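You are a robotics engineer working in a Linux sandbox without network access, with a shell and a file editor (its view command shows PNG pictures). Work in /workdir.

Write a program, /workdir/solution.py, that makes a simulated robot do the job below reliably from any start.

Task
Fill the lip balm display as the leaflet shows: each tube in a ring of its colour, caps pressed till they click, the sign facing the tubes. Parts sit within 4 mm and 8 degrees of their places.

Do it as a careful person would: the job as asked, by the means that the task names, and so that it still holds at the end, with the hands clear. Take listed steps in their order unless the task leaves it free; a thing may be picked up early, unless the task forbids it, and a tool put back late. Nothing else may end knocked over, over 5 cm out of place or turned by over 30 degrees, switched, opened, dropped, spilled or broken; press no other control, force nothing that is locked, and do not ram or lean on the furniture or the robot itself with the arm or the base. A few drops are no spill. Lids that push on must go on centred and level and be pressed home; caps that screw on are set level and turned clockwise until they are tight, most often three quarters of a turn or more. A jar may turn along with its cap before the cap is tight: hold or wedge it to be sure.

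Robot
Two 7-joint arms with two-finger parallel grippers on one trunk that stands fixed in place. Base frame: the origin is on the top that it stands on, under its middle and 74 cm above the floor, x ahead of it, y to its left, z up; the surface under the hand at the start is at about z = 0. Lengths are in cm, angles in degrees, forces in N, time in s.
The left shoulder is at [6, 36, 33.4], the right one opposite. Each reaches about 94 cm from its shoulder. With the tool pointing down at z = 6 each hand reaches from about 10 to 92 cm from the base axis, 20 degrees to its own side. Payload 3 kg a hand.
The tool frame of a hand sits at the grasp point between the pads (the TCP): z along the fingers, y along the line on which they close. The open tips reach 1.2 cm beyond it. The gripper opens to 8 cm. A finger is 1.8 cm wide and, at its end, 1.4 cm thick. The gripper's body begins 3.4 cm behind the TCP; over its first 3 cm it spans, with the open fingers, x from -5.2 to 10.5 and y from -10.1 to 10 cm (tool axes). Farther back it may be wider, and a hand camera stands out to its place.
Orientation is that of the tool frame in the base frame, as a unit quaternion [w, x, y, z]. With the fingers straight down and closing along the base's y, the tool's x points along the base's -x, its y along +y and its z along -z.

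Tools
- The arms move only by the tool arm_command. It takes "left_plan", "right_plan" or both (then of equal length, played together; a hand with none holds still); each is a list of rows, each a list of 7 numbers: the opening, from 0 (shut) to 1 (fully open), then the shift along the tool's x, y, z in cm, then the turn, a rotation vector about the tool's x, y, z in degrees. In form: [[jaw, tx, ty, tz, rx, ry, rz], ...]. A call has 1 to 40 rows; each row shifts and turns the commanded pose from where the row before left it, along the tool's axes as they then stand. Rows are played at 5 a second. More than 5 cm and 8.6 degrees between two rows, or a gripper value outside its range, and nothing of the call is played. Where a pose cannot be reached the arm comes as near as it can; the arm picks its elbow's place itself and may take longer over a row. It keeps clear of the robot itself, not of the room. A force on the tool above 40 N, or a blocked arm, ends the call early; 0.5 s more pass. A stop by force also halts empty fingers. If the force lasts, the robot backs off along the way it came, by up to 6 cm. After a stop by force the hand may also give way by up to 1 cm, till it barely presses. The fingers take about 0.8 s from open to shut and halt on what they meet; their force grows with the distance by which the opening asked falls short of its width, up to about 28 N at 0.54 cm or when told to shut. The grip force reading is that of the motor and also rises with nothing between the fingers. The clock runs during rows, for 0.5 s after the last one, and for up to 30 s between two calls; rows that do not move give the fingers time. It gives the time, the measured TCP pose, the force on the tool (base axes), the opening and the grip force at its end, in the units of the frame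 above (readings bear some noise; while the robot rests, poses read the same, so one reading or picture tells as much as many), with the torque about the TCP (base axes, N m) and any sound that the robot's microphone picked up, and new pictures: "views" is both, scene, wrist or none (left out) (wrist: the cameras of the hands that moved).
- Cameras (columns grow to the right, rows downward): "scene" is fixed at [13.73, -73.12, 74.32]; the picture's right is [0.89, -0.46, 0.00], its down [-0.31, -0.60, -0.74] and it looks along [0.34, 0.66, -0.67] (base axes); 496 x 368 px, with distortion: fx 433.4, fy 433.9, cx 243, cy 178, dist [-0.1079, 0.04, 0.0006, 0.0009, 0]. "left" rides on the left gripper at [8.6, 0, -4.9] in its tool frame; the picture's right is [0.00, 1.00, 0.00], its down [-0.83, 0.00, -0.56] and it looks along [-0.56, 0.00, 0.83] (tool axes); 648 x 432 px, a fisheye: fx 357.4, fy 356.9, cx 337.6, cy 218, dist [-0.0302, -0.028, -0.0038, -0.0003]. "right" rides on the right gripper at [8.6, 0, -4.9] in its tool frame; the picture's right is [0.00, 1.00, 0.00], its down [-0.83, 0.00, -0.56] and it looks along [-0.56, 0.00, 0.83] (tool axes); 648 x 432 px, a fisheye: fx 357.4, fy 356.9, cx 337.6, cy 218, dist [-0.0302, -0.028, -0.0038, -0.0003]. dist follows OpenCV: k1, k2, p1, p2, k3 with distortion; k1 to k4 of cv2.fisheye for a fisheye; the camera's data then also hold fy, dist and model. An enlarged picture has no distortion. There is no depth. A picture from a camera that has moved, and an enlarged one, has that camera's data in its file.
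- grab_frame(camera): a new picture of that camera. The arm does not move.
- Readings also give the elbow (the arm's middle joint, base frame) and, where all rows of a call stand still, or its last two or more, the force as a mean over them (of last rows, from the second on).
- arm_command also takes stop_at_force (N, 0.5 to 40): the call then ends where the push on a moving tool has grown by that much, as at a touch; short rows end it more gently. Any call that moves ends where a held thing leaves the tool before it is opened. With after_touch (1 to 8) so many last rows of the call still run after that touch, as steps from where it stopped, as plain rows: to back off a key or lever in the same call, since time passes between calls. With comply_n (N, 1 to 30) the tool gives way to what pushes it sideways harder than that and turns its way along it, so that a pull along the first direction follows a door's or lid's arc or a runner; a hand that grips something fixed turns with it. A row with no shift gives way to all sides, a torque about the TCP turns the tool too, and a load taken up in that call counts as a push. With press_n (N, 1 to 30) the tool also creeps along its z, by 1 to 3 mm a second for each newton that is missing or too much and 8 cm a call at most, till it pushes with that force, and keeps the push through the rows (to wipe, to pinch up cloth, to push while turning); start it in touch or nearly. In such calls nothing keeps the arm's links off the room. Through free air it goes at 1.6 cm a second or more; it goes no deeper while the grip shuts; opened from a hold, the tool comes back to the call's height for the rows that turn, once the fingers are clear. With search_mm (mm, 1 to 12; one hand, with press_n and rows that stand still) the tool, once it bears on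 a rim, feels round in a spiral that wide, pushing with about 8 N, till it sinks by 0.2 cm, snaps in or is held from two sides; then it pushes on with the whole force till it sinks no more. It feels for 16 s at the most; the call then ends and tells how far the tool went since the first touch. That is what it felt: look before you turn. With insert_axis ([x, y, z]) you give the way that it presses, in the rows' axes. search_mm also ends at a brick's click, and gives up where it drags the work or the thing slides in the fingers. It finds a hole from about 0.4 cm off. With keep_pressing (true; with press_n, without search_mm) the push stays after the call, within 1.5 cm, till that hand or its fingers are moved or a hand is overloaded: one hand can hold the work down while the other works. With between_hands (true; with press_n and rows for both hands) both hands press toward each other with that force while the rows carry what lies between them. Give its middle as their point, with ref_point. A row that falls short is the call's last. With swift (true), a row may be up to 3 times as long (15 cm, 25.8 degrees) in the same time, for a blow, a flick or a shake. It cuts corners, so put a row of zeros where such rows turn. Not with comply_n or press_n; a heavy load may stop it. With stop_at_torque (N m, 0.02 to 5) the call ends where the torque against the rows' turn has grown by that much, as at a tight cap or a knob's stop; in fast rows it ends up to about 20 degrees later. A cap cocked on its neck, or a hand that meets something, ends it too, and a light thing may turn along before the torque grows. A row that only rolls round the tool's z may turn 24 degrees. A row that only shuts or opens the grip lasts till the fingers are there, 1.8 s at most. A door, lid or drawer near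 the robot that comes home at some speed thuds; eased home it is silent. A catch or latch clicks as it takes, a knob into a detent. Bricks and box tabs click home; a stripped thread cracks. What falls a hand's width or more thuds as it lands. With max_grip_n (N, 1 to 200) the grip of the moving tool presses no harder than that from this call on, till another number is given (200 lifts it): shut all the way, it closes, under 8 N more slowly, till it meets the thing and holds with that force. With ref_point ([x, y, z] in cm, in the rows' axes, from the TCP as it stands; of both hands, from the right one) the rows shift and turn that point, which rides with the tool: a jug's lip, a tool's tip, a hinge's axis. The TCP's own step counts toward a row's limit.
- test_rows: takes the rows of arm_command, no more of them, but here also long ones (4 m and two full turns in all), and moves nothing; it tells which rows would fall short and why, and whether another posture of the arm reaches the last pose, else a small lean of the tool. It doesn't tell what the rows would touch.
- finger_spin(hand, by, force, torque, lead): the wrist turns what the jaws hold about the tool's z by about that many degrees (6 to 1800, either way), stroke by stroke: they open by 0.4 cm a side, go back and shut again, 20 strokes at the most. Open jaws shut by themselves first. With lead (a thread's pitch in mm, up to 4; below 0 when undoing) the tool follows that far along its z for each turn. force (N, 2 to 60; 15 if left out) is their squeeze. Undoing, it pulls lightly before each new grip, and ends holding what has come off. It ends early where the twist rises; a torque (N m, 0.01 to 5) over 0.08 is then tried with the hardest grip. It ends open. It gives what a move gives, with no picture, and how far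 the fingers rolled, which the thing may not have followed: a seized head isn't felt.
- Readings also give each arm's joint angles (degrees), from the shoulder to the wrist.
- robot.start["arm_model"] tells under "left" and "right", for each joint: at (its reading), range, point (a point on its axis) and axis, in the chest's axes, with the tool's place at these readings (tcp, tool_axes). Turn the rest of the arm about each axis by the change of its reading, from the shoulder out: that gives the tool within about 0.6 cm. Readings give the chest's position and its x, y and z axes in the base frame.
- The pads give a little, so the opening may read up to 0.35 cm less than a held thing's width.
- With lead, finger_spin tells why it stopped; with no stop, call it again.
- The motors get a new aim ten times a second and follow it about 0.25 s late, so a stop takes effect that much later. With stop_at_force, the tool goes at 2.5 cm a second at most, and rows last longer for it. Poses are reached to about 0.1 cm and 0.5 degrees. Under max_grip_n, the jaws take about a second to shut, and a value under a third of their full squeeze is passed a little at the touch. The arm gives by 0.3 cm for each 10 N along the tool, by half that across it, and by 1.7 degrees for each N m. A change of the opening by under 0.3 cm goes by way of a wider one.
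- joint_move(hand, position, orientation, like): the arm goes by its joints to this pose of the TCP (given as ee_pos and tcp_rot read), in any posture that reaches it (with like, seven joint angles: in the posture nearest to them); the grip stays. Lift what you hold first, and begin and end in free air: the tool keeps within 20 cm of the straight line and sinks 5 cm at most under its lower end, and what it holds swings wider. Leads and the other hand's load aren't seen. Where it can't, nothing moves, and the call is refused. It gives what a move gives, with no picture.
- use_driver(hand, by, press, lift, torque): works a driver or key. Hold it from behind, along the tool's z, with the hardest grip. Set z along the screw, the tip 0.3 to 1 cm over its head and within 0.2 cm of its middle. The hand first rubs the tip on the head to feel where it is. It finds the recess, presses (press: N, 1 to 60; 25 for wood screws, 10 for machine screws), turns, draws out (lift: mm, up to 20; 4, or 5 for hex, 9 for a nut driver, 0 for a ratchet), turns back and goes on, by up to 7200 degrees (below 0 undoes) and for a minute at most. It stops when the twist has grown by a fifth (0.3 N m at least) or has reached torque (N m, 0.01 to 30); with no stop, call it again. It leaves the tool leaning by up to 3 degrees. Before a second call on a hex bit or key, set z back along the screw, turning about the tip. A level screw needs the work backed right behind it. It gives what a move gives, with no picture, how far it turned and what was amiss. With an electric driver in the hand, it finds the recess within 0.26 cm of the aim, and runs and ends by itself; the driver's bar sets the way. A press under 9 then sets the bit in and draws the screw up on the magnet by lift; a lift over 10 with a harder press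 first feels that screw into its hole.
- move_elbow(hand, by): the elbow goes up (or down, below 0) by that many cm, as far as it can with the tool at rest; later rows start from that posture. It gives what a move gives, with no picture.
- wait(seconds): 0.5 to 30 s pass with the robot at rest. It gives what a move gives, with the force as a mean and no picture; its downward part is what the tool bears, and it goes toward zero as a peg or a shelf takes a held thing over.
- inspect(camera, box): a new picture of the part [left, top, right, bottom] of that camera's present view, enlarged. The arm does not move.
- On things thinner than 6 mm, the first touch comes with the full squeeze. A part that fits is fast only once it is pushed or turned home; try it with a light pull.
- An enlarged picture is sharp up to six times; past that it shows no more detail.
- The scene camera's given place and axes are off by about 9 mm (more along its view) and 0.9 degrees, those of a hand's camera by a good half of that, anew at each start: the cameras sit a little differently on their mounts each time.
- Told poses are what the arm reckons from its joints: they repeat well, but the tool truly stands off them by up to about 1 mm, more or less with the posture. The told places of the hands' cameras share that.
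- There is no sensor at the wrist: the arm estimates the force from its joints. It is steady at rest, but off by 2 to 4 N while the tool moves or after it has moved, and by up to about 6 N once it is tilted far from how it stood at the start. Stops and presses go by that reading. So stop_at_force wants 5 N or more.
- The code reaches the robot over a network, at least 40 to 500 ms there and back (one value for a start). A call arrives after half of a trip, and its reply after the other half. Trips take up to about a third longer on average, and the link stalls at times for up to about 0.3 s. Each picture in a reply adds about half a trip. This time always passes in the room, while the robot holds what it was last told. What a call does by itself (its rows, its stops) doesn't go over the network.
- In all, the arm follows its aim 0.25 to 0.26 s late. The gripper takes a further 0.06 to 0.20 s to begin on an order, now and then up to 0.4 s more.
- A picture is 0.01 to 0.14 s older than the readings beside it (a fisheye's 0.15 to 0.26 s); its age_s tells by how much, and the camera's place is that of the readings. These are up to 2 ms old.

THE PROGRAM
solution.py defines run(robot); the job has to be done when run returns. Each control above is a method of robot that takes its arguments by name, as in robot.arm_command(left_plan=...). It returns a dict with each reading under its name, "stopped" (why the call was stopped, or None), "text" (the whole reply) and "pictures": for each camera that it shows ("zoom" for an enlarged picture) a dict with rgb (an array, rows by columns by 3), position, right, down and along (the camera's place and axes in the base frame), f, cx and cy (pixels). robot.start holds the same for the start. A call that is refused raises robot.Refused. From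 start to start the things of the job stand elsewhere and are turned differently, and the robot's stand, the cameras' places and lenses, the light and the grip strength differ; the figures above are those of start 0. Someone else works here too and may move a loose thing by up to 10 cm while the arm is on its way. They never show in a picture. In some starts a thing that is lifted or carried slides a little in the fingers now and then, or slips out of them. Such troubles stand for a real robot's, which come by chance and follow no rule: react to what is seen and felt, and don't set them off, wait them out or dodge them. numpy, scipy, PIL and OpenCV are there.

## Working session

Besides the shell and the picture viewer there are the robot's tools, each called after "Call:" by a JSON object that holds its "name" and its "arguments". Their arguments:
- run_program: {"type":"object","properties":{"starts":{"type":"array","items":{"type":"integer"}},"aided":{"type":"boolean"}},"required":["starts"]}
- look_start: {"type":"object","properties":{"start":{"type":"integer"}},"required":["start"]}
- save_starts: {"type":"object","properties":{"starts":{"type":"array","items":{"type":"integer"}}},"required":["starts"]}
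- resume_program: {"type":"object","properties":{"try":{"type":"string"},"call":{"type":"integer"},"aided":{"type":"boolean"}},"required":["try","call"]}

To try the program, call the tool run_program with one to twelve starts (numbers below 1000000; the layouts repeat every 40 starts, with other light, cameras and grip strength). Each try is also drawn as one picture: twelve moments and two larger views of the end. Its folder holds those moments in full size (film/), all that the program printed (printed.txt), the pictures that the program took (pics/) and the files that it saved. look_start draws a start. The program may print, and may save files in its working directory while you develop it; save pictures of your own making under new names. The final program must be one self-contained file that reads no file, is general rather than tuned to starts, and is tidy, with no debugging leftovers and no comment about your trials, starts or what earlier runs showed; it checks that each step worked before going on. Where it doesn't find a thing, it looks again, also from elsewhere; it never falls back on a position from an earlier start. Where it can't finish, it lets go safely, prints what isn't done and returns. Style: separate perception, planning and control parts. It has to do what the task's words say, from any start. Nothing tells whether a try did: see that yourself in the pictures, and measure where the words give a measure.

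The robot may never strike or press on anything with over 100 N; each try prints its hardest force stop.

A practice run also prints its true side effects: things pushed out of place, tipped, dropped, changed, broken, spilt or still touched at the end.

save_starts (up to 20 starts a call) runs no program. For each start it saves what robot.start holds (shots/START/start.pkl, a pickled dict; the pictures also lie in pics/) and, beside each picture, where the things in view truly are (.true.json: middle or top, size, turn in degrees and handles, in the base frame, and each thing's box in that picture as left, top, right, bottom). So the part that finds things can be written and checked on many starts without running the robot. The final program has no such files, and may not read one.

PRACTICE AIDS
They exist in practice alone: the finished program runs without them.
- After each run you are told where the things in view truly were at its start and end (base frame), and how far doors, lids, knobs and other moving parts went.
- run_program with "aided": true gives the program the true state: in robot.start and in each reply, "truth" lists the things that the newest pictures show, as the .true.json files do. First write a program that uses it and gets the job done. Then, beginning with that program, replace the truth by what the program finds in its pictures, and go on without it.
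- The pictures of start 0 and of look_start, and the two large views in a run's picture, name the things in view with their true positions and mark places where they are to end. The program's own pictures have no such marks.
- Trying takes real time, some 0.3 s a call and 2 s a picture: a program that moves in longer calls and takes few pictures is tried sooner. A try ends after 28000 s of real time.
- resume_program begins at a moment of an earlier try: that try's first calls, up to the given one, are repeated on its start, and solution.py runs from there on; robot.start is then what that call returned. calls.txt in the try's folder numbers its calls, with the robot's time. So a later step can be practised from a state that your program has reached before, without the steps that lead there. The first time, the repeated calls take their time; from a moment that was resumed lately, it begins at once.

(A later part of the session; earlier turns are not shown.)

```bash
cd /workdir/dev; sed -n 361,700p src/4_control.py
```

```text
        for view in self.mover.views_round(cap.centre, (16.0, 20.0), 2 if ways else 3, 3.0, **ways):
            seen, support = measure_part([view], cap, self.scene.solids(but=cap), PART_DOUBT, rough=True)
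            if support > 0.3:
                votes.append(closed_end(view, seen))
        if not votes:
            self.lose(cap)
        cap.axis, cap.ends_known = cap.axis * (1.0 if sum(votes) > 0 else -1.0), True

    def sight_part(self, hand, grasp):
        """Measure a part on the way down to it, or first from the side if it is hidden from above."""
        scene, mover, planner, known = self.scene, self.mover, self.mover.planner, grasp.thing
        lookout, blockers = planner.lookout(grasp), scene.solids(but=known)
        if lookout:
            mover.travel(hand, lookout)
            views = [hand.look()]
        else:
            views = mover.views_round(known.centre, (18.0, 24.0), 2, 9.0, hand)
        part, support = measure_part(views, known, blockers, PART_DOUBT, rough=True)
        if views and support < 0.35:
            self.lose(known)
        strangers = [new for new in find_parts(views, scene, known.centre, 11.0)
                     if new.score > 0.6 and all(old.shape.distance(new.centre) > 1.0 for old in scene.loose)]
        if strangers and planner.rooms([grasp.pose], grasp.gap, [new.shape for new in strangers])[0] < TIGHT:
            self.look_round(known.centre)
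            raise Trouble(f"something has been put beside the {known.name}")
        mover.travel(hand, grasp.following(part).shifted(grasp.rise * UP))
        if planner.shows(hand.pose, known):
            close = hand.look(part.centre, LENGTH[part.kind] / 2 + 1.5)
            part, support = measure_part([close], part, blockers, PART_DOUBT, rough=not views)
            if support < 0.45:
                self.lose(known)
            if known.kind == "cap" and not known.ends_known and closed_end(close, part) < 0.0:
                self.check_ends(known)
                raise Trouble("the cap's top was in doubt")
        return part

    def sight_sign(self, hand, grasp):
        pose, views = self.mover.planner.lookout(grasp), []
        for spot in (pose.shifted(-6.0 * grasp.thing.axes[:, 1]), pose):
            self.mover.travel(hand, spot)
            views.append(hand.look())
        sign, support = measure_sign(views, grasp.thing, [], rough=True)
        if support < 0.45:
            raise Surprise("the sign is no longer where it was")
        hand.go(grasp.following(sign).shifted(grasp.rise * UP), step=1.5)
        return sign

    @staticmethod
    def check_load(hand, view=None):
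        load, support = measure_load(view or hand.look(hand.held.centre, 4.2), hand.load)
        if support > 0.45:
            hand.load = load

    def sight_block(self, hand):
        """Measure the load and the block from over the seat."""
        scene, view = self.scene, hand.look()
        if hand.load.kind != "sign":
            self.check_load(hand)
        block, support = measure_block([view], scene.block, [hand.held.shape] + scene.fitted(), rough=True)
        if support < 0.5:
            self.find_block_again(self.mover.views_round(scene.block.origin + UP, (32.0, 37.0), 3, hand=hand))
            raise Trouble("the display is no longer where it was")
        scene.block = block

    def sight_seat(self, hand, ring):
        """Measure the load and its seat in one close picture. Gives the seat."""
        scene, kind = self.scene, hand.load.kind
        seat = scene.seat(kind, ring)
        mouth = seat.foot + ENTRY[kind] * UP
        view = hand.look() if kind == "sign" else hand.look((mouth + hand.held.centre) / 2, 4.2)
        self.check_load(hand, view)
        blockers = [hand.held.shape] + scene.fitted(ring)
        if kind == "cap":
            tube, support = measure_part([view], scene.seat("tube", ring), blockers + scene.block.shapes(), TUBE_DOUBT)
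            centre = tube.centre + (seat.centre[2] - tube.centre[2]) * tube.axis
            return replace(seat, centre=centre) if support > 0.45 else seat
        block, support = measure_block([view], scene.block, blockers, fine=True)
        if support > 0.45:
            scene.block = block
        return scene.seat(kind, ring)

    def confirm(self, hand, seat, ring):
        """Make sure that what the hand has let go of is in its seat."""
        scene = self.scene
        blockers = scene.block.shapes() + scene.fitted(ring)
        view = hand.look() if seat.kind == "sign" else hand.look(seat.centre, 4.5)
        if height_in_seat([view], seat, blockers) is None:
            views = self.mover.views_round(seat.centre + UP, (24.0, 29.0), 2, 8.0)
            if height_in_seat(views, seat, blockers) is None:
                raise Surprise(f"the {seat.name} is not in its place")


class Job:
    """Does the steps of the leaflet in order, and checks each of them."""
    STEPS = [(kind, ring) for row in ROWS for kind in ("tube", "cap") for ring in row] + [("sign", None)]
    ATTEMPTS = 10

    def __init__(self, robot):
        self.hands = [Hand(robot, name) for name in HANDS]
        arms = [hand.arm for hand in self.hands]
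        self.scene = Scene(robot_shapes(arms))
        self.planner = Planner(arms, self.scene)
        self.mover = Mover(self.hands, self.planner)
        self.watcher = Watcher(self.mover, self.scene)
        self.surprised = False
        self.sign_home = None
        self.attempts = dict.fromkeys(self.STEPS, 0)
        self.tried = {step: [] for step in self.STEPS}

    # --- Handling ---

    def pick(self, hand, grasp):
        scene, sign = self.scene, grasp.thing.kind == "sign"
        hand.opening = grasp.gap
        thing = self.watcher.sight_sign(hand, grasp) if sign else self.watcher.sight_part(hand, grasp)
        pose = grasp.following(thing)
        hand.go(pose.at_height(hand.at[2] - 0.3))
        if hand.lower(pose, 8.0, 0.4):
            raise Trouble(f"the fingers met something beside the {thing.name}")
        hand.set_opening(0.0)
        load = squared(thing, hand.pose)
        if not -0.3 < hand.gap - width_across(load) < 0.25 or hand.gap < 0.2:
            hand.set_opening(grasp.gap)
            raise Trouble(f"the fingers missed the {thing.name}")
        hand.load = load
        if sign:
            scene.sign, self.sign_home = None, hand.pose
        else:
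            scene.loose.remove(grasp.thing)
        hand.go(hand.pose.shifted(3.5 * UP), step=1.0)

    def put_down(self, hand):
        """Set a tube or cap on a free spot, or the sign back where it stood."""
        sign = hand.load.kind == "sign"
        if not sign:
            self.watcher.check_load(hand)
        goal = self.sign_home if sign else self.planner.set_down(hand.arm, hand.load, hand.held)
        if goal is None:
            raise Trouble(f"there is no place for the {hand.load.name}")
        self.mover.travel(hand, goal.shifted((5.0 if sign else 3.0) * UP))
        hand.lower(goal.shifted(-0.1 * UP), 6.0, 0.3)
        thing = hand.held
        hand.let_go()
        hand.go(hand.pose.shifted(HOVER * UP), step=1.5)
        if sign:
            self.scene.sign = thing
        else:
            self.watcher.look_round(thing.centre)

    def seating(self, hand, load, ring):
        """The best pose in reach that has the load in its seat, or None."""
        seatings = self.planner.seatings(hand.arm, load, self.scene.seat(load.kind, ring), ring, 5)
        return next((pose for _, pose in seatings if self.mover.can_visit(hand, [pose.shifted(HOVER * UP), pose])), None)

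    def square_sign(self, hand, yaw):
        """Rest the sign's edge on the block beside the slot: that levels it, and tells how low it hangs."""
        block = self.scene.block
        rest = Sign(block.place(SLOT - [0.0, 1.3, 0.0]) + SIGN_HALF[2] * UP, about_z(block.yaw))
        pose = holding_pose(hand.load, rest.centre, yaw)
        hand.go(pose.at_height(max(hand.at[2], pose.at[2] + 2.5)))
        if not hand.lower(pose.shifted(-2.0 * UP), 9.0, 0.4):
            raise Surprise("the sign did not meet the display")
        hand.load = in_hand(rest, hand.at, hand.axes)
        hand.nudge(1.0, 0.5)

    def insert(self, hand, ring, yaw, short):
        """Aim and lower the load to so far short of its seat, at most thrice. Gives the seat, or None."""
        kind = hand.load.kind
        seat = self.scene.seat(kind, ring)
        for offset in (0.0, 0.2, -0.2):
            if kind == "sign":
                yaw = seat.yaw + 180.0 * (hand.load.axes[0, 0] > 0)
                self.square_sign(hand, yaw)
            hand.go(holding_pose(hand.load, seat.centre + (ENTRY[kind] + 1.4) * UP, yaw), step=1.2)
            seat = self.watcher.sight_seat(hand, ring)
            goal = holding_pose(hand.load, seat.centre + offset * direction(yaw), yaw)
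            for rise in (0.8, 0.35):
                hand.go(goal.shifted((ENTRY[kind] + rise) * UP), step=0.7)
            depth = {"tube": short if short > 0.5 else -0.2, "cap": 0.25, "sign": -0.3}[kind]
            hand.lower(goal.shifted(depth * UP), 9.0)
            if hand.at[2] - goal.at[2] < max(depth, 0.0) + (0.55 if depth < 0.5 else 0.35):
                return seat
            hand.nudge(ENTRY[kind], 0.5)
        return None

    def fit(self, hand, ring):
        """Put the load in its seat and let go. Tells whether that could be done."""
        scene, kind = self.scene, hand.load.kind
        for _ in range(3):
            pose = self.seating(hand, hand.load, ring)
            if pose is None:
                return False
            self.mover.travel(hand, pose.shifted(HOVER * UP))
            planned, aim = hand.load, scene.seat(kind, ring).centre
            self.watcher.sight_block(hand)
            if norms(hand.load.foot - planned.foot) < 0.5 and angle_between(hand.load.axis, planned.axis) < 6.0:
                break
        hand.clicked = False
        seat = self.insert(hand, ring, pose.yaw, (pose.at + pose.axes @ planned.centre - aim)[2])
        if seat is None:
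            if kind == "sign":
                raise Trouble("the sign does not go into its slot")
            return False
        if kind == "cap":
            hand.press()
        hand.let_go()
        scene.note_fitted(kind, ring, hand.clicked)
        hand.go(hand.pose.shifted(5.0 * UP), step=1.5)
        self.watcher.confirm(hand, seat, ring)
        return True

    def press_cap(self, ring):
        """Press a cap that sits loosely on its tube with the shut fingertips."""
        under_tips = Part("cap", "white", (FINGER_REACH + LENGTH["cap"] / 2) * UP, -UP)
        for hand in self.mover.by_readiness():
            self.mover.take_turn(hand)
            pose = self.seating(hand, under_tips, ring)
            if pose:
                hand.opening, hand.clicked = 0.0, False
                self.mover.travel(hand, pose.shifted(3.0 * UP))
                hand.lower(pose.shifted(-0.3 * UP), 7.0)
                hand.press()
                hand.nudge(4.0, 1.0)
                if not hand.clicked:
                    raise Surprise("the cap did not click")
                return self.scene.unpressed.discard(ring)
        raise Trouble("the cap cannot be pressed")

    # --- The order of the job ---

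    def choose(self, seat, ring, tried):
        """The best transfer not yet tried that the robot finds in reach, and its hand."""
        def refused(transfer):
            grasp = transfer.grasp
            return any(grasp.arm is old.arm and norms(grasp.pose.at - old.pose.at) < 1.0
                       and np.abs(grasp.pose.axes - old.pose.axes).max() < 0.1 for old in tried)

        for _ in range(8):
            transfers = self.planner.transfers(self.scene.like(seat), seat, ring, refused)
            if not transfers:
                break
            for transfer in transfers[:4]:
                grasp = transfer.grasp
                if seat.kind == "cap" and abs(grasp.thing.axis[2]) < 0.9 and not grasp.thing.ends_known:
                    self.watcher.check_ends(grasp.thing)
                    break
                tried.append(grasp)
                hand = next(hand for hand in self.hands if hand.arm is grasp.arm)
                self.mover.take_turn(hand)
                visit = [self.planner.lookout(grasp) or grasp.above, grasp.above, grasp.pose, grasp.above]
                if self.mover.can_visit(hand, visit, [transfer.goal.shifted(4.0 * UP), transfer.goal]):
                    return hand, transfer
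        tried.clear()
        raise Surprise(f"no {seat.name} is in sight and in reach")

    def attempt(self, kind, ring):
        """One go at a step."""
        seat = self.scene.seat(kind, ring)
        hand = next((hand for hand in self.hands if hand.load), None)
        if hand is None:
            if kind == "cap" and ring in self.scene.unpressed:
                return self.press_cap(ring)
            hand, transfer = self.choose(seat, ring, self.tried[kind, ring])
            self.pick(hand, transfer.grasp)
            if not transfer.seats:
                return self.put_down(hand)
        if hand.load.name != seat.name or not self.fit(hand, ring):
            self.put_down(hand)

    def trying(self, action, *arguments):
        """Do something, and tell whether it worked. After a trouble the hand draws back."""
        try:
            action(*arguments)
            return True
        except (Trouble, self.hands[0].robot.Refused) as trouble:
            print(trouble)
            self.surprised |= isinstance(trouble, Surprise)
            for hand in self.hands:
                if not hand.parked:
                    self.mover.back_off(hand, isinstance(trouble, Stuck))
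            return False

    def next_step(self):
        """The first step that is still to do and has not been given up, or None."""
        return next(((kind, ring) for kind, ring in self.STEPS
                     if not self.scene.is_done(kind, ring) and self.attempts[kind, ring] < self.ATTEMPTS
                     and (kind != "cap" or ring in self.scene.tubes)), None)

    def work(self):
        """Do step after step. After a surprise, look the table over as soon as the hands are empty."""
        while True:
            if self.surprised and not any(hand.load for hand in self.hands):
                self.trying(self.watcher.look_everywhere)
                self.surprised = False
            step = self.next_step()
            if step is None:
                return
            self.attempts[step] += 1
            self.trying(self.attempt, *step)

    def empty(self, hand):
        """Put the load away; failing that, let go of it where it first touches."""
        if not any(self.trying(self.put_down, hand) or not hand.load for _ in range(2)):
            hand.lower(hand.pose.at_height(1.0), 6.0, 0.5)
            hand.let_go()
            hand.nudge(HOVER, 1.0)

    def finish(self):
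        """Look the display over, and end with both hands empty and high above the table."""
        _, right = self.hands
        for hand in self.hands:
            if hand.load:
                self.empty(hand)
        self.watcher.take_stock()
        self.mover.take_turn(right)
        self.mover.fly(right, Pose(np.array([45.0, -15.0, 36.0]), 0.0))

    def do(self):
        """Do the job. Gives the steps that are not done."""
        if any(self.trying(self.watcher.get_to_know) for _ in range(3)):
            for _ in range(3):
                self.work()
                if self.trying(self.finish) and self.next_step() is None:
                    break
                self.surprised = True
        return [step for step in self.STEPS if not self.scene.is_done(*step)]


def run(robot):
    undone = Job(robot).do()
    for kind, ring in undone:
        print("Not done: " + ("the sign" if kind == "sign" else f"the {kind} for ring {ring + 1}"))
    if not undone:
        print("The display is filled.")
```

```bash
cd /workdir/dev; sed -n 1,330p src/2_perception.py
```

```text
# =============================================================================
# Perception
# =============================================================================

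COLOURS = ("orange", "purple", "green")
PART_DOUBT = (0.3, 0.3, 0.05, 10.0, 0.5)
TUBE_DOUBT = (0.2, 0.2, 0.05, 0.1, 0.1)
LOAD_DOUBT = (0.3, 0.1, 0.3, 5.0)
SIGN_DOUBT = (0.3, 0.05, 0.01, 0.05)
SEAT_DOUBT = (0.1, 0.1, 0.1, 0.1, 0.1)


@dataclass
class Camera:
    """What has been learnt about one hand's camera."""
    mount: np.ndarray = field(default_factory=lambda: np.zeros(6))
    table_tint: np.ndarray = None


class View:
    """One picture of a hand camera, and where the hand was."""

    def __init__(self, picture, camera, tool_at, tool_axes, gap):
        self.picture, self.camera = picture, camera
        self.tool_at, self.tool_axes = tool_at, tool_axes
        self.fingers = finger_shapes(tool_at, tool_axes, gap)
        self.focal = np.array([picture["f"], picture.get("fy", picture["f"])])
        self.middle = np.array([picture["cx"], picture["cy"]])
        self.fisheye = picture.get("model") == "fisheye"
        self.size = picture["rgb"].shape[:2]
        left, _, right = np.linalg.svd(np.array([picture[k] for k in ("right", "down", "along")]).T)
        self.told_axes = left @ right
        self.classes = {}
        self.remount()

    def remount(self):
        mount, tool = self.camera.mount, self.tool_axes
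        self.eye = self.picture["position"] + tool @ mount[:3]
        self.axes = tool @ turned(mount[3:]) @ tool.T @ self.told_axes

    def project(self, points):
        q = (points - self.eye) @ self.axes
        if self.fisheye:
            radius = np.hypot(q[..., 0], q[..., 1]) + 1e-9
            angle = np.minimum(np.arctan2(radius, q[..., 2]), 1.3)
            scale = angle * np.polyval([*self.picture["dist"][::-1], 1.0], angle ** 2) / radius
        else:
            scale = 1.0 / np.maximum(q[..., 2], 0.1)
        return q[..., :2] * scale[..., None] * self.focal + self.middle

    @staticmethod
    def read(image, pixels):
        flat = pixels.reshape(-1, 2).astype(np.float32)
        padded = np.pad(flat, ((0, -len(flat) % 1024), (0, 0))).reshape(-1, 1024, 2)
        values = cv2.remap(image, padded, None, cv2.INTER_LINEAR).reshape(-1, *image.shape[2:])
        return values[:len(flat)].reshape(pixels.shape[:-1] + image.shape[2:])

    def sample(self, image, points):
        return self.read(image, self.project(points))

    @cached_property
    def tint(self):
        """Red over green and blue over green, as logarithms: free of shading."""
        log = np.log(cv2.GaussianBlur(self.picture["rgb"].astype(np.float32), (0, 0), 0.8) + 4.0)
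        return log[..., ::2] - log[..., 1:2]

    @cached_property
    def tone(self):
        """Tint and brightness together, for finding edges."""
        log = np.log(cv2.GaussianBlur(self.picture["rgb"].astype(np.float32), (0, 0), 0.8) + 12.0)
        return np.dstack([2.5 * (log[..., ::2] - log[..., 1:2]), log.mean(-1)])

    @cached_property
    def pallor(self):
        """The weakest channel: high on the white block, low on rings and in holes."""
        least = cv2.GaussianBlur(self.picture["rgb"].astype(np.float32), (0, 0), 0.8).min(-1)
        return np.dstack([least / (np.percentile(least, 90) + 1.0)] * 2)

    def shade(self, name):
        """How well each pixel fits a class of colour, from 0 to 1."""
        if name not in self.classes:
            red, blue = np.moveaxis(self.tint - self.camera.table_tint, -1, 0)
            self.classes[name] = (255.0 * SHADES[name](red, blue) + 0.5).astype(np.uint8)
        return self.classes[name] * np.float32(1.0 / 255.0)

    @cached_property
    def inside(self):
        rows, columns = np.indices(self.size)
        offset = (np.dstack([columns, rows]) - self.middle) / self.focal
        inside = np.linalg.norm(offset, axis=-1) < (0.88 if self.fisheye else np.inf)
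        inside[:2] = inside[-2:] = inside[:, :2] = inside[:, -2:] = False
        return inside

    def open_to(self, shapes, margin=0.3):
        """1 where the picture shows neither the hand nor any of these shapes."""
        mask = self.inside.astype(np.uint8)
        palm = Box(self.tool_at - 6.0 * self.tool_axes[:, 2], self.tool_axes, np.array([2.2, 10.2, 2.7]))
        for shape in [*shapes, *self.fingers, palm]:
            points = shape.skin(max(1.0, shape.span / 8))
            points = points[unit(points - self.eye) @ self.axes[:, 2] > 0.4]
            if len(points) > 2:
                pixels = np.clip(self.project(points), -3000, 3000).astype(np.int32)
                border = 2 * margin * self.focal[0] / max(np.linalg.norm(shape.centre - self.eye), 15.0)
                hull = cv2.convexHull(pixels)
                cv2.fillConvexPoly(mask, hull, 0)
                cv2.polylines(mask, [hull], True, 0, max(1, int(border)))
        return mask.astype(np.float32)

    def sees(self, points, shapes):
        """Which of the points lie in the picture with no shape before them."""
        seen = self.sample(self.inside.astype(np.float32), points) > 0.99
        steps = np.arange(0.3, 12.0, 0.3)[:, None, None]
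        rays = points + steps * unit(self.eye - points)
        for shape in [*shapes, *self.fingers]:
            if shape.distance(points[:1])[0] < 40.0:
                seen &= shape.distance(rays).min(0) > 0.03
        return seen


def paleness(red, blue):
    return (0.85 * blue - 0.53 * red) / 0.305


def warmth(red, blue):
    return red + 0.55 * blue


SHADES = {
    "white": lambda r, b: ramp(paleness(r, b), 0.3, 0.7) * ramp(np.abs(warmth(r, b) + 0.02), 0.14, 0.07),
    "orange": lambda r, b: ramp(r, 0.14, 0.28) * ramp(b, -0.12, -0.26),
    "purple": lambda r, b: ramp(b, 0.34, 0.5),
    "green": lambda r, b: ramp(r, -0.24, -0.44),
    "ring": lambda r, b: np.max([SHADES[colour](r, b) for colour in COLOURS], axis=0),
    "yellow": lambda r, b: ramp(b, -0.2, -0.32) * ramp(np.abs(r - 0.02), 0.2, 0.12),
    "brown": lambda r, b: (ramp(warmth(r, b), 0.04, 0.08) * ramp(warmth(r, b), 0.26, 0.2)
                           * ramp(np.abs(b), 0.28, 0.22)),
    "cream": lambda r, b: ramp(warmth(r, b), -0.015, -0.045) * ramp(b, -0.15, -0.05) * ramp(r, -0.3, -0.2),
    "wood": lambda r, b: (ramp(np.abs(warmth(r, b)), 0.1, 0.06) * ramp(paleness(r, b), 0.5, 0.3)
                          * ramp(b, -0.32, -0.24)),
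}


def table_tint(views):
    """The tint of the bare table: the commonest one in the work area."""
    points = lattice(np.arange(14.0, 48.0, 0.5), np.arange(-45.0, 45.0, 0.5), [0.0])
    tints = np.vstack([v.sample(v.tint, points)[v.sample(v.open_to([]), points) > 0.99] for v in views])
    middle = np.median(tints, axis=0)
    for _ in range(5):
        middle = tints[np.linalg.norm(tints - middle, axis=1) < 0.1].mean(0)
    return middle


def mosaic(views, masks, name, z):
    """Mean fit of a colour over the views at each cell of a level, and their number."""
    plane = Grid.plane(z)
    total, count = np.zeros(Grid.SHAPE), np.zeros(Grid.SHAPE)
    for view, mask in zip(views, masks):
        values = view.sample(np.dstack([view.shade(name) * mask, mask]), plane)
        total += values[..., 0]
        count += values[..., 1]
    return total / np.maximum(count, 0.5), count


# --- Fitting outlines to edges ------------------------------------------------

@dataclass
class Fit:
    values: np.ndarray
    support: float


def nearest_edges(view, image, points, tangents, reach):
    """For outline points: the edge pixel, the normal, px per cm and the contrast."""
    pixels = view.project(points)
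    along = unit(view.project(points + 0.01 * tangents) - pixels)
    normal = along[:, ::-1] * [1.0, -1.0]
    scale = view.focal[0] / np.linalg.norm(points - view.eye, axis=1)
    step = np.maximum(reach * scale, 2.5) / 10.0
    across = np.arange(-12, 13)[:, None, None, None] * (normal * step[:, None])
    beside = np.linspace(-0.06, 0.06, 5)[:, None, None] * (along * scale[:, None])
    profile = view.read(image, pixels + across + beside).mean(1)
    slope = np.linalg.norm(profile[4:] - profile[:-4], axis=-1)
    best = np.argmax(slope[1:-1] * np.exp(-0.5 * (np.arange(-9, 10)[:, None] / 9.0) ** 2), axis=0) + 1
    before, peak, after = (slope[best + k, np.arange(len(points))] for k in (-1, 0, 1))
    shift = np.clip(0.5 * (before - after) / np.minimum(before - 2 * peak + after, -1e-6), -1.0, 1.0)
    contrast = (peak - np.percentile(slope, 20, axis=0)) / np.minimum(4 * step / 3.0, 1.0)
    return pixels + normal * ((best - 10 + shift) * step)[:, None], normal, scale, contrast


def fit_outline(views, outline, start, doubt, blockers, reaches=(0.25, 0.15, 0.08, 0.06), layer="tone"):
    """Move an outline onto the edges that the views show.

    outline(values, view) gives points, tangents and which of them face the view;
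    doubt tells how far each value may be from start.
    """
    start = np.asarray(start, float)
    values, support = start.copy(), 0.0
    for reach in reaches:
        found = []
        for view in views:
            points, tangents, facing = outline(values, view)
            use = facing & view.sees(points, blockers)
            if use.any():
                edges = nearest_edges(view, getattr(view, layer), points[use], tangents[use], reach)
                found.append((view, use, *edges))
        if not found:
            return Fit(values, 0.0)
        trust = np.concatenate([ramp(f[5], 0.02, 0.2) for f in found])
        tolerance = np.concatenate([np.maximum(0.25 * reach, 0.5 / f[4]) for f in found])

        def misses(v):
            return np.concatenate([((view.project(outline(v, view)[0][use]) - edge) * normal).sum(1) / scale
                                   for view, use, edge, normal, scale, _ in found])

        base = misses(values)
        slopes = np.stack([(misses(values + 1e-3 * e) - base) / 1e-3 for e in np.eye(len(values))], 1)
        change = np.zeros(len(values))
        for _ in range(8):
            weight = trust / (1.0 + ((base + slopes @ change) / tolerance) ** 2) / (3 * tolerance) ** 2
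            prior = np.diag(1.0 / np.square(doubt))
            change = np.linalg.solve(slopes.T * weight @ slopes + prior,
                                     prior @ (start - values) - slopes.T * weight @ base)
        values = values + change
        agree = (np.abs(base + slopes @ change) < 2 * tolerance) & (trust > 0.2)
        support = agree.sum() / max(len(agree), 20)
    return Fit(values, support)


def circle(centre, first, second, radius, count):
    c, s, _ = direction(np.arange(count) * 360.0 / count).T[:, :, None]
    return centre + radius * (c * first + s * second), c * second - s * first


def ring_outline(values, view):
    block = Block(values[:3], values[3])
    rims = [circle(centre, *np.eye(3)[:2], RING_RADIUS, 24) for centre in block.place(RINGS)]
    points, tangents = (np.vstack(arrays) for arrays in zip(*rims))
    return points, tangents, np.ones(len(points), bool)


SIDES = {"tube": ((0.1, 4.5, RADIUS["tube"]), (4.8, 5.8, NECK_RADIUS)), "cap": ((0.1, 1.8, RADIUS["cap"]),)}
RIMS = {"tube": ((0.0, RADIUS["tube"], -1), (BODY_LENGTH, NECK_RADIUS, 0), (LENGTH["tube"], BALM_RADIUS, 1)),
        "cap": ((0.0, RADIUS["cap"], -1), (LENGTH["cap"], CROWN_RADIUS, 1))}


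def part_outline(part, eye):
    offset = eye - part.foot
    height = offset @ part.axis
    toward = unit(offset - height * part.axis + 1e-6)
    distance = max(offset @ toward, 1.0)
    side = np.cross(part.axis, toward)
    pieces = []
    for (low, high, radius), sense in product(SIDES[part.kind], (-1, 1)):
        graze = radius / distance
        line = (part.foot + spread(low, high, 0.2)[:, None] * part.axis
                + radius * (graze * toward + sense * np.sqrt(1 - graze ** 2) * side))
        pieces.append((line, np.tile(part.axis, (len(line), 1)), np.full(len(line), distance > 2.0)))
    for level, radius, end in RIMS[part.kind]:
        centre = part.foot + level * part.axis
        points, tangents = circle(centre, toward, side, radius, 32)
        face_on = end * (height - level) > 0.5
        near = ((points - centre) @ toward > 0.25 * radius) & (distance > 2.0)
        pieces.append((points, tangents, (near & (radius != BALM_RADIUS)) | face_on))
    return tuple(np.concatenate(arrays) for arrays in zip(*pieces))


def measure_part(views, part, blockers, doubt, rough=False):
    """Refine a loose or seated part; doubt is for x, y, z, its turn and its lean."""
    def at(values):
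        axes = turned(values[3] * UP) @ turned(values[4] * unit(np.cross(UP, part.axis) + [1e-6, 0, 0]))
        return replace(part, centre=values[:3], axis=axes @ part.axis)

    fit = fit_outline(views, lambda values, view: part_outline(at(values), view.eye),
                      [*part.centre, 0.0, 0.0], doubt, blockers, (0.4, 0.3) * rough + (0.25, 0.15, 0.08, 0.06))
    return at(fit.values), fit.support


def shifted_load(load, values):
    """A held thing after a shift in the tool's frame and a turn about the closing line."""
    turn = about_y(values[3])
    return load.moved(turn, values[:3] + PAD_MIDDLE * (UP - turn @ UP))


def held_outline(load, view):
    thing = load.moved(view.tool_axes, view.tool_at)
    return sign_outline(thing, view.eye, 24) if thing.kind == "sign" else part_outline(thing, view.eye)


def neck_contrast(view, tube):
    """How clearly the coloured body ends and the white neck begins just where this pose has it."""
    side = unit(np.cross(tube.axis, view.eye - tube.centre))
    around = direction(np.arange(-40.0, 41.0, 10.0))[:, :2] @ [np.cross(side, tube.axis), side]
    body, neck = (np.percentile(view.sample(view.pallor, tube.foot + level * tube.axis + radius * around)[:, 0], 30)
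                  for level, radius in ((BODY_LENGTH - 0.3, RADIUS["tube"]), (BODY_LENGTH + 0.3, NECK_RADIUS)))
    return ramp((neck + 0.02) / (body + 0.02), 1.1, 1.7)


def measure_load(view, load):
    """How a thing lies between the pads. A tube or cap may have slid down or swung."""
    down = -view.tool_axes[2] * [1.0, 0.0, 1.0]
    centred = np.array([0.0, -load.centre[1], 0.0, 0.0])
    starts = [(0.0, 0.0)] if load.kind == "sign" else product((0.0, 0.5, 1.0, 1.5, 2.0, -0.5), (0.0, 8.0, -8.0))
    best = (-1.0, load, 0.0)
    for slide, swing in starts:
        fit = fit_outline([view], lambda values, _: held_outline(shifted_load(load, values), view),
                          centred + [*slide * down, swing], SIGN_DOUBT if load.kind == "sign" else LOAD_DOUBT, [])
        found = shifted_load(load, fit.values)
        merit = fit.support - 0.1 * norms(fit.values[:3]) - 0.006 * abs(fit.values[3])
        if load.kind == "tube":
            merit += 0.5 * neck_contrast(view, found.moved(view.tool_axes, view.tool_at))
        if merit > best[0]:
            best = (merit, found, fit.support)
    return best[1:]


def height_in_seat(views, seat, blockers):
    """How far over this seat a tube, a cap or the sign stands, or None where it is not there."""
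    if seat.kind == "sign":
        found, support = measure_sign(views, seat, blockers)
    else:
        found, support = max((measure_part(views, replace(seat, centre=seat.centre + rise * UP), blockers, SEAT_DOUBT)
                              for rise in (0.0, CLICK_TRAVEL)), key=lambda result: result[1])
    offset = found.centre - seat.centre
    enough = 0.55 if len(views) == 1 and seat.kind != "sign" else 0.42
    return offset[2] if support > enough and norms(offset[:2]) < 0.45 else None


def closed_end(view, cap):
```

```bash
cd /workdir/dev; sed -n 331,640p src/2_perception.py
```

```text
    """A vote, from -1 to 1, that the cap's closed end lies along its axis and not against it.

    A closed end is evenly lit; the wall inside an open end runs from light to dark.
    """
    end = np.sign((view.eye - cap.centre) @ cap.axis)
    middle = cap.centre + end * cap.axis * LENGTH["cap"] / 2
    across = np.linalg.svd(cap.axis[None])[2][1:]
    disc = np.vstack([circle(middle, *across, radius, 24)[0] for radius in np.linspace(0.125, 0.5, 4)])
    scale = view.focal[0] / norms(view.eye - middle)
    light = np.log(cv2.GaussianBlur(view.picture["rgb"].astype(np.float32).mean(-1), (0, 0), 0.035 * scale) + 8.0)
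    slope = np.percentile(view.sample(np.hypot(*np.gradient(light)), disc), 40) * scale
    return end * (1.0 - 2.0 * ramp(slope, 0.2, 0.6))


# --- The block ------------------------------------------------------------------

def find_block(views, scene):
    """The block by its pattern of coloured rings on white, or None."""
    masks = [view.open_to(scene.robot) for view in views]
    local = np.moveaxis(np.mgrid[-52:53, -52:53], 0, -1) * Grid.STEP
    maps = {z: [mosaic(views, masks, name, z)[0].astype(np.float32) for name in ("ring", "white")]
            for z in (BACK_HEIGHT, FRONT_HEIGHT)}
    best = (0.0, None)
    for yaw in np.arange(0.0, 360.0, 4.0):
        uv = local @ about_z(yaw)[:2, :2]
        to_ring = np.linalg.norm(uv[:, :, None] - RINGS[:, :2], axis=-1).min(-1)
        top = (np.abs(uv) < [BLOCK_HALF_LENGTH, BLOCK_HALF_WIDTH]).all(-1)
        score = 0.0
        for z, tier in ((BACK_HEIGHT, uv[..., 1] > BLOCK_STEP), (FRONT_HEIGHT, uv[..., 1] < BLOCK_STEP)):
            for image, where in zip(maps[z], (to_ring < RING_RADIUS, top & (to_ring > 1.6))):
                kernel = (where & tier).astype(np.float32) / where.sum()
                score = score + 0.5 * cv2.filter2D(image, -1, kernel, borderType=cv2.BORDER_CONSTANT)
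        if score.max() > best[0]:
            cell = np.unravel_index(score.argmax(), Grid.SHAPE)
            best = (score.max(), Block(np.array([*Grid.point(cell), 0.0]), wrap(yaw)))
    return best[1] if best[0] > 0.55 else None


def measure_block(views, block, blockers, rough=False, fine=False):
    """The block as the rings' outer edges place it, and how well they agree."""
    reaches = (0.7, 0.5, 0.3, 0.2, 0.1, 0.06) if rough else (0.3, 0.2, 0.1, 0.06)
    fit = fit_outline(views, ring_outline, [*block.origin, block.yaw],
                      [0.3, 0.3, 0.01, 0.1] if fine else [1.0, 1.0, 0.1, 5.0], blockers, reaches, "pallor")
    return Block(fit.values[:3], fit.values[3]), fit.support


def ring_colours(views, block):
    colours = []
    for centre in block.place(RINGS):
        points = circle(centre, *np.eye(3)[:2], 0.9 * RING_RADIUS, 24)[0]
        colours.append(max(COLOURS, key=lambda c: sum(v.sample(v.shade(c), points).sum() for v in views)))
    return colours


def calibrate(camera, close_views, far_views, block):
    """Find how the camera sits on its hand from views of the rings.

    Gives the block, and how well the close views agree with it.
    """
    def outline(values, view):
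        camera.mount = values[4:]
        view.remount()
        return ring_outline(values, view)

    values, doubt = [*block.origin, block.yaw, *np.zeros(6)], [1.0, 1.0, 0.1, 5.0] + [0.5] * 3 + [1.0] * 3
    close = fit_outline(close_views, outline, values, doubt, [], (1.1, 1.0, 0.7, 0.5, 0.3, 0.2, 0.1, 0.06), "pallor")
    values = fit_outline(close_views + far_views, outline, close.values, doubt, [], (0.5, 0.3, 0.2, 0.1, 0.06),
                         "pallor").values
    camera.mount = values[4:]
    for view in close_views + far_views:
        view.remount()
    return Block(values[:3], values[3]), close.support


# --- The sign -------------------------------------------------------------------

def sign_outline(sign, eye, across=5):
    """The sign's edges that show from eye, and the rim of its flower."""
    local_eye = (eye - sign.centre) @ sign.axes
    pieces = []
    for k, first, second in product(range(3), (-1, 1), (-1, 1)):
        i, j = (k + 1) % 3, (k + 2) % 3
        line = np.zeros((across if k == 1 else 30, 3))
        line[:, k] = np.linspace(-1.0, 1.0, len(line)) * (0.5 if k == 1 else 0.95)
        line[:, i], line[:, j] = first, second
        shown = first * local_eye[i] > SIGN_HALF[i] or second * local_eye[j] > SIGN_HALF[j]
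        pieces.append((line * SIGN_HALF, np.tile(np.eye(3)[k], (len(line), 1)), np.full(len(line), shown)))
    flower = circle(np.array([0.0, -SIGN_HALF[1], FLOWER_HEIGHT]), *np.eye(3)[::2], FLOWER_RADIUS, 32)
    pieces.append((*flower, np.full(32, unit(local_eye)[1] < -0.2)))
    points, tangents, facing = (np.concatenate(arrays) for arrays in zip(*pieces))
    return sign.centre + points @ sign.axes.T, tangents @ sign.axes.T, facing


def edge_field(views, masks, z):
    """At each cell of a level, the edge that the views agree on, as a complex number of twice its angle."""
    plane = Grid.plane(z)
    total, count = np.zeros(Grid.SHAPE, complex), np.zeros(Grid.SHAPE)
    for view, mask in zip(views, masks):
        level = view.sample(np.dstack([cv2.GaussianBlur(view.tone, (0, 0), 1.5), mask]), plane)
        along_x, along_y = np.gradient(level[..., :3], axis=(0, 1))
        square = ((along_y - 1j * along_x) ** 2).sum(-1)
        total += level[..., 3] * square / (np.abs(square) + 0.04 ** 2)
        count += level[..., 3]
    return total / (count + 1.5)


def find_sign(views, scene):
    """The standing sign by its top edge, or None. Its cream side is the front."""
    known = scene.robot + scene.block.shapes() + scene.fitted()
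    masks = [view.open_to(known) for view in views]
    level = TRAY_FLOOR + SIGN_HALF[2]
    edges = edge_field(views, masks, level + SIGN_HALF[2])
    local = np.moveaxis(np.mgrid[-34:35, -34:35], 0, -1) * Grid.STEP
    best, turn = np.full(Grid.SHAPE, -1.0), np.zeros(Grid.SHAPE)
    for yaw in np.arange(0.0, 180.0, 3.0):
        along, across = np.moveaxis(np.abs(local @ about_z(yaw)[:2, :2]), -1, 0)
        kernel = ramp(across, 0.4, 0.15) * np.select([along < SIGN_HALF[0], along < SIGN_HALF[0] + 1.5], [1.0, -1.0])
        aligned = (edges * np.exp(-2j * np.radians(yaw))).real.astype(np.float32)
        score = cv2.filter2D(aligned, -1, kernel / kernel.clip(0).sum(), borderType=cv2.BORDER_CONSTANT)
        best, turn = np.maximum(best, score), np.where(score > best, yaw, turn)
    peaks = sorted(map(tuple, np.argwhere(best == ndimage.maximum_filter(best, 17))), key=lambda cell: -best[cell])
    face = lattice(np.arange(-6.0, 6.1, 1.0), [-SIGN_HALF[1]], np.arange(-2.0, 5.6, 1.0))

    def cream(sign):
        points = sign.centre + face @ sign.axes.T
        weights = [ramp(unit(sign.centre - view.eye) @ sign.axes[:, 1], 0.1, 0.3) * view.sample(mask, points)
                   for view, mask in zip(views, masks)]
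        fits = [view.sample(np.maximum(view.shade("cream"), view.shade("white")), points) for view in views]
        return np.sum(np.multiply(weights, fits)) / (np.sum(weights) + 10.0)

    found = []
    for cell in peaks[:4]:
        sides = [Sign(np.array([*Grid.point(cell), level]), about_z(turn[cell] + flip)) for flip in (0.0, 180.0)]
        sign, support = measure_sign(views, max(sides, key=cream), known, rough=True)
        if support > 0.45 and cream(sign) > 0.15:
            found.append((support + best[cell], sign))
    return max(found, key=lambda pair: pair[0])[1] if found else None


def measure_sign(views, sign, blockers, rough=False):
    """Refine a standing sign. It may lean a little in its slot; it is given as if upright."""
    def outline(values, view):
        return sign_outline(Sign(values[:3], about_z(values[3]) @ turned([values[4], 0.0, 0.0])), view.eye)

    fit = fit_outline(views, outline, [*sign.centre, sign.yaw, 0.0], [0.5, 0.5, 0.1, 2.0, 2.0],
                      blockers + [sign.holder()], (0.7, 0.4, 0.25, 0.15) if rough else (0.4, 0.25, 0.15, 0.1))
    return Sign(fit.values[:3], about_z(fit.values[3])), fit.support


# --- Trays, leaflet and clutter ---------------------------------------------------

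def largest_patch(mask):
    labels, count = ndimage.label(mask)
    return labels == np.argmax(np.bincount(labels.ravel())[1:]) + 1 if count else mask


def find_trays(views, scene):
    masks = [view.open_to(scene.large()) for view in views]
    trays = []
    for name in ("yellow", "brown"):
        fits = (mosaic(views, masks, name, TRAY_RIM)[0] > 0.5).astype(np.uint8)
        patch = largest_patch(cv2.morphologyEx(fits, cv2.MORPH_OPEN, Grid.disc(0.8)))
        if patch.sum() * Grid.STEP ** 2 > 100.0:
            centre, size, angle = cv2.minAreaRect(Grid.point(np.argwhere(patch)).astype(np.float32))
            trays.append(Box(np.array([*centre, 0.0]), about_z(angle), np.array([*size, 2 * TRAY_FLOOR]) / 2))
    return trays


def find_leaflet(views, scene):
    """The leaning leaflet, from the straight line where its white face meets the table."""
    masks = [view.open_to(scene.large()) for view in views]
    white, count = mosaic(views, masks, "white", 0.0)
    white = cv2.morphologyEx(((white > 0.5) & (count > 0.5)).astype(np.uint8), cv2.MORPH_OPEN, Grid.disc(0.6))
    bare = (mosaic(views, masks, "wood", 0.0)[0] > 0.5).astype(np.float32)
    behind = cv2.blur(white.astype(np.float32), (1, 16), anchor=(0, 0))
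    before = cv2.blur(bare, (1, 6), anchor=(0, 5))
    border = (white[1:] > white[:-1]) & (behind[1:] > 0.7) & (before[:-1] > 0.5)
    points = Grid.point(np.argwhere(border) + [0.5, 0.0])
    if len(points) < 40:
        return None
    lines = [(yaw, points @ direction(yaw)[:2]) for yaw in np.arange(-20.0, 20.1, 0.5)]
    votes = [(np.abs(depth[:, None] - depth) < 0.3) for _, depth in lines]
    k = int(np.argmax([v.sum(1).max() for v in votes]))
    yaw, depth = lines[k]
    on_line = votes[k][votes[k].sum(1).argmax()]
    if on_line.sum() < 40:
        return None
    axes = about_z(yaw)
    across = spread(Grid.LOW[1], Grid.HIGH[1], Grid.STEP)
    strip = np.stack([np.full_like(across, depth[on_line].mean() + 0.8), across, 0 * across], 1) @ axes.T
    stretch = ndimage.binary_closing((white > 0)[Grid.cell(strip)] | (count < 0.5)[Grid.cell(strip)], np.ones(12))
    labels = ndimage.label(stretch)[0]
    votes = labels[np.clip(np.searchsorted(across, points[on_line] @ axes[:2, 1]), 0, len(across) - 1)]
    ends = across[labels == np.bincount(votes[votes > 0], minlength=2).argmax()][[0, -1]]
    foot = axes @ [depth[on_line].mean(), ends.mean(), 0.0]
    half = np.array([7.0, np.ptp(ends) / 2 + 0.5, LEAFLET_LENGTH / 2])
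    axes = axes @ about_y(LEAFLET_LEAN)
    return Box(foot + axes @ (half * [1, 0, 1]), axes, half)


def find_clutter(views, scene):
    """Cells where no view shows the bare table or a tray's floor behind."""
    masks = [view.open_to(scene.large() + scene.fitted() + [p.shape for p in scene.loose], 0.2) for view in views]
    footprints, below = [], True
    for z in Clutter.LEVELS:
        plane = Grid.plane(z - 0.3)
        bare, count = np.zeros(Grid.SHAPE), np.zeros(Grid.SHAPE)
        for view, mask in zip(views, masks):
            ground = np.minimum(view.shade("wood") + view.shade("yellow") + view.shade("brown"), 1.0)
            values = view.sample(np.dstack([ground * mask, mask]), plane)
            bare += values[..., 0]
            count += values[..., 1]
        taken = ((count > 1.5) & (bare < 0.25 * count) & below).astype(np.uint8)
        below = cv2.morphologyEx(taken, cv2.MORPH_OPEN, Grid.disc(0.1 + 0.25 * z)) > 0
        footprints.append(below)
    return Clutter(footprints)


# --- Tubes and caps -----------------------------------------------------------------

def silhouette_score(views, masks, kind, colour, centres, axes):
    """How well parts at these places stand out from their ground on all sides, from 0 to 1."""
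    tube, margin = kind == "tube", 0.22
    half = (BODY_LENGTH if tube else LENGTH[kind]) / 2
    bodies = centres + axes * (half - LENGTH[kind] / 2)
    stations = np.linspace(-0.4 if tube else -0.75, 0.75, 4)
    pattern = np.array([(0.0, side, t, 0.0) for side in (-1, 1) for t in stations]
                       + [(-end * np.cos(a), np.sin(a), end, 1.0) for end in (-1, 1)
                          for a in np.radians([-60.0, -20.0, 20.0, 60.0])])
    total, count = np.zeros(len(centres)), np.zeros(len(centres))
    for view, mask in zip(views, masks):
        sight = unit(view.eye - bodies)
        facing = (sight * axes).sum(1, keepdims=True)
        toward = unit(sight - facing * axes + 1e-6)
        frame = np.stack([toward * np.sign(facing), np.cross(axes, toward), axes], 1)
        layers = np.dstack([view.shade(colour), mask])
        inner, outer = (view.sample(layers, bodies[:, None] + (pattern[:, :3] * np.stack(
            [np.full(16, RADIUS[kind] + m)] * 2 + [half + m * pattern[:, 3]], 1)) @ frame)
                        for m in (-margin, margin))
        shown = (inner[..., 1] * outer[..., 1]).reshape(-1, 4, 4)
        weight = shown.mean(2)
        contrast = (shown * (inner[..., 0] - outer[..., 0]).reshape(-1, 4, 4)).mean(2) / (weight + 1e-6)
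        needed = np.ones(4)
        if tube:
            spots = (centres + 0.6 * toward)[:, None] + axes[:, None] * np.array([0.3, 0.9, 2.0, 2.4])[:, None]
            pallor = view.sample(view.pallor, spots)[..., 0] + 0.03
            contrast[:, 3] = ramp(pallor[:, 2:].mean(1) / pallor[:, :2].mean(1), 1.15, 1.7)
            weight, needed[2] = weight * ramp(np.abs(facing), 0.99, 0.9), 0.0
        mean = (weight * contrast).sum(1) / (weight.sum(1) + 1e-6)
        worst = (mean[:, None] + needed * weight * (contrast - mean[:, None])).min(1)
        trust = weight.mean(1) ** 2 * np.minimum(45.0 / norms(view.eye - bodies), 2.0) ** 2
        total += trust * (mean + worst) / 2
        count += trust
    return total / (count + 0.15)


def settle(views, masks, part):
    """The pose near this one whose silhouette fits best. Only a lying part may be propped up."""
    lying = not part.upright
    propped = lying and len(views) > 2
    stencil = lattice(*([-1.0, 0.0, 1.0] if free else [0.0] for free in (True, True, propped, lying, propped)))
    turn = 20.0 / LENGTH[part.kind]
    values = np.array([*part.centre, heading(part.axis), angle_between(part.axis, UP)])
    for size in (1.0, 1.0, 1.0, 0.5, 0.5, 0.25):
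        trials = values + size * stencil * [0.15, 0.15, 0.15, turn, turn]
        axes, rise = direction(*trials[:, 3:].T), trials[:, 2] - part.centre[2]
        scores = silhouette_score(views, masks, part.kind, part.colour, trials[:, :3], axes)
        scores -= 0.2 * np.abs(rise) + lying * 2.0 * np.maximum(np.abs(axes[:, 2]) * LENGTH[part.kind] / 2 - rise, 0.0)
        values = trials[np.argmax(scores - 1e-3 * np.abs(stencil).sum(1))]
    return replace(part, centre=values[:3], axis=direction(*values[3:]), score=float(scores.max()))


def find_parts(views, scene, near=None, within=np.inf):
    """All loose tubes and caps, standing or lying, that the views show."""
    known = scene.large() + scene.fitted()
    masks = [view.open_to(known) for view in views]
    plane = Grid.plane(0.0)
    area = np.min([shape.distance(plane + UP) for shape in known], axis=0) > 0.3
    if near is not None:
        area &= np.linalg.norm(plane[..., :2] - near[:2], axis=-1) < within
    trials = []
    for colour in ("white", *COLOURS):
        kind = "cap" if colour == "white" else "tube"
        for height, turns in ((LENGTH[kind] / 2, [None]), (RADIUS[kind], np.arange(0.0, 360.0, 15.0))):
            fits = mosaic(views, masks, colour, height + 0.3)[0].astype(np.float32)
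            core, ground = (cv2.GaussianBlur(fits, (0, 0), sigma / Grid.STEP) for sigma in (0.3, 1.4))
            seeds = area & (core > 0.4) & (core - ground > 0.17)
            if len(turns) > 1:
                seeds[1::2], seeds[:, 1::2] = False, False
            centres = plane[seeds] + (scene.floor(plane[seeds]) + height)[:, None] * UP
            for turn in turns[:12 if kind == "cap" else None] if seeds.any() else ():
                axis = UP if turn is None else direction(turn)
                scores = silhouette_score(views, masks, kind, colour, centres, np.tile(axis, (len(centres), 1)))
                trials += [Part(kind, colour, c, axis, s) for c, s in zip(centres, scores) if s > 0.17]
    parts = []
    while trials:
        first = max(trials, key=lambda p: p.score)
        group = [p for p in trials if p.colour == first.colour and first.shape.distance(p.centre) < 0.6]
        trials = [p for p in trials if p not in group]
        rivals = [max(kin, key=lambda p: p.score)
                  for kin in ([p for p in group if p.upright == up] for up in (True, False)) if kin]
        part = max((settle(views, masks, p) for p in rivals), key=lambda p: p.score + 0.04 * p.upright)
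        if part.score > 0.2 and all(other.shape.distance(part.shape.skin(0.5)).min() > -0.3 for other in parts):
            parts.append(part)
    return parts
```

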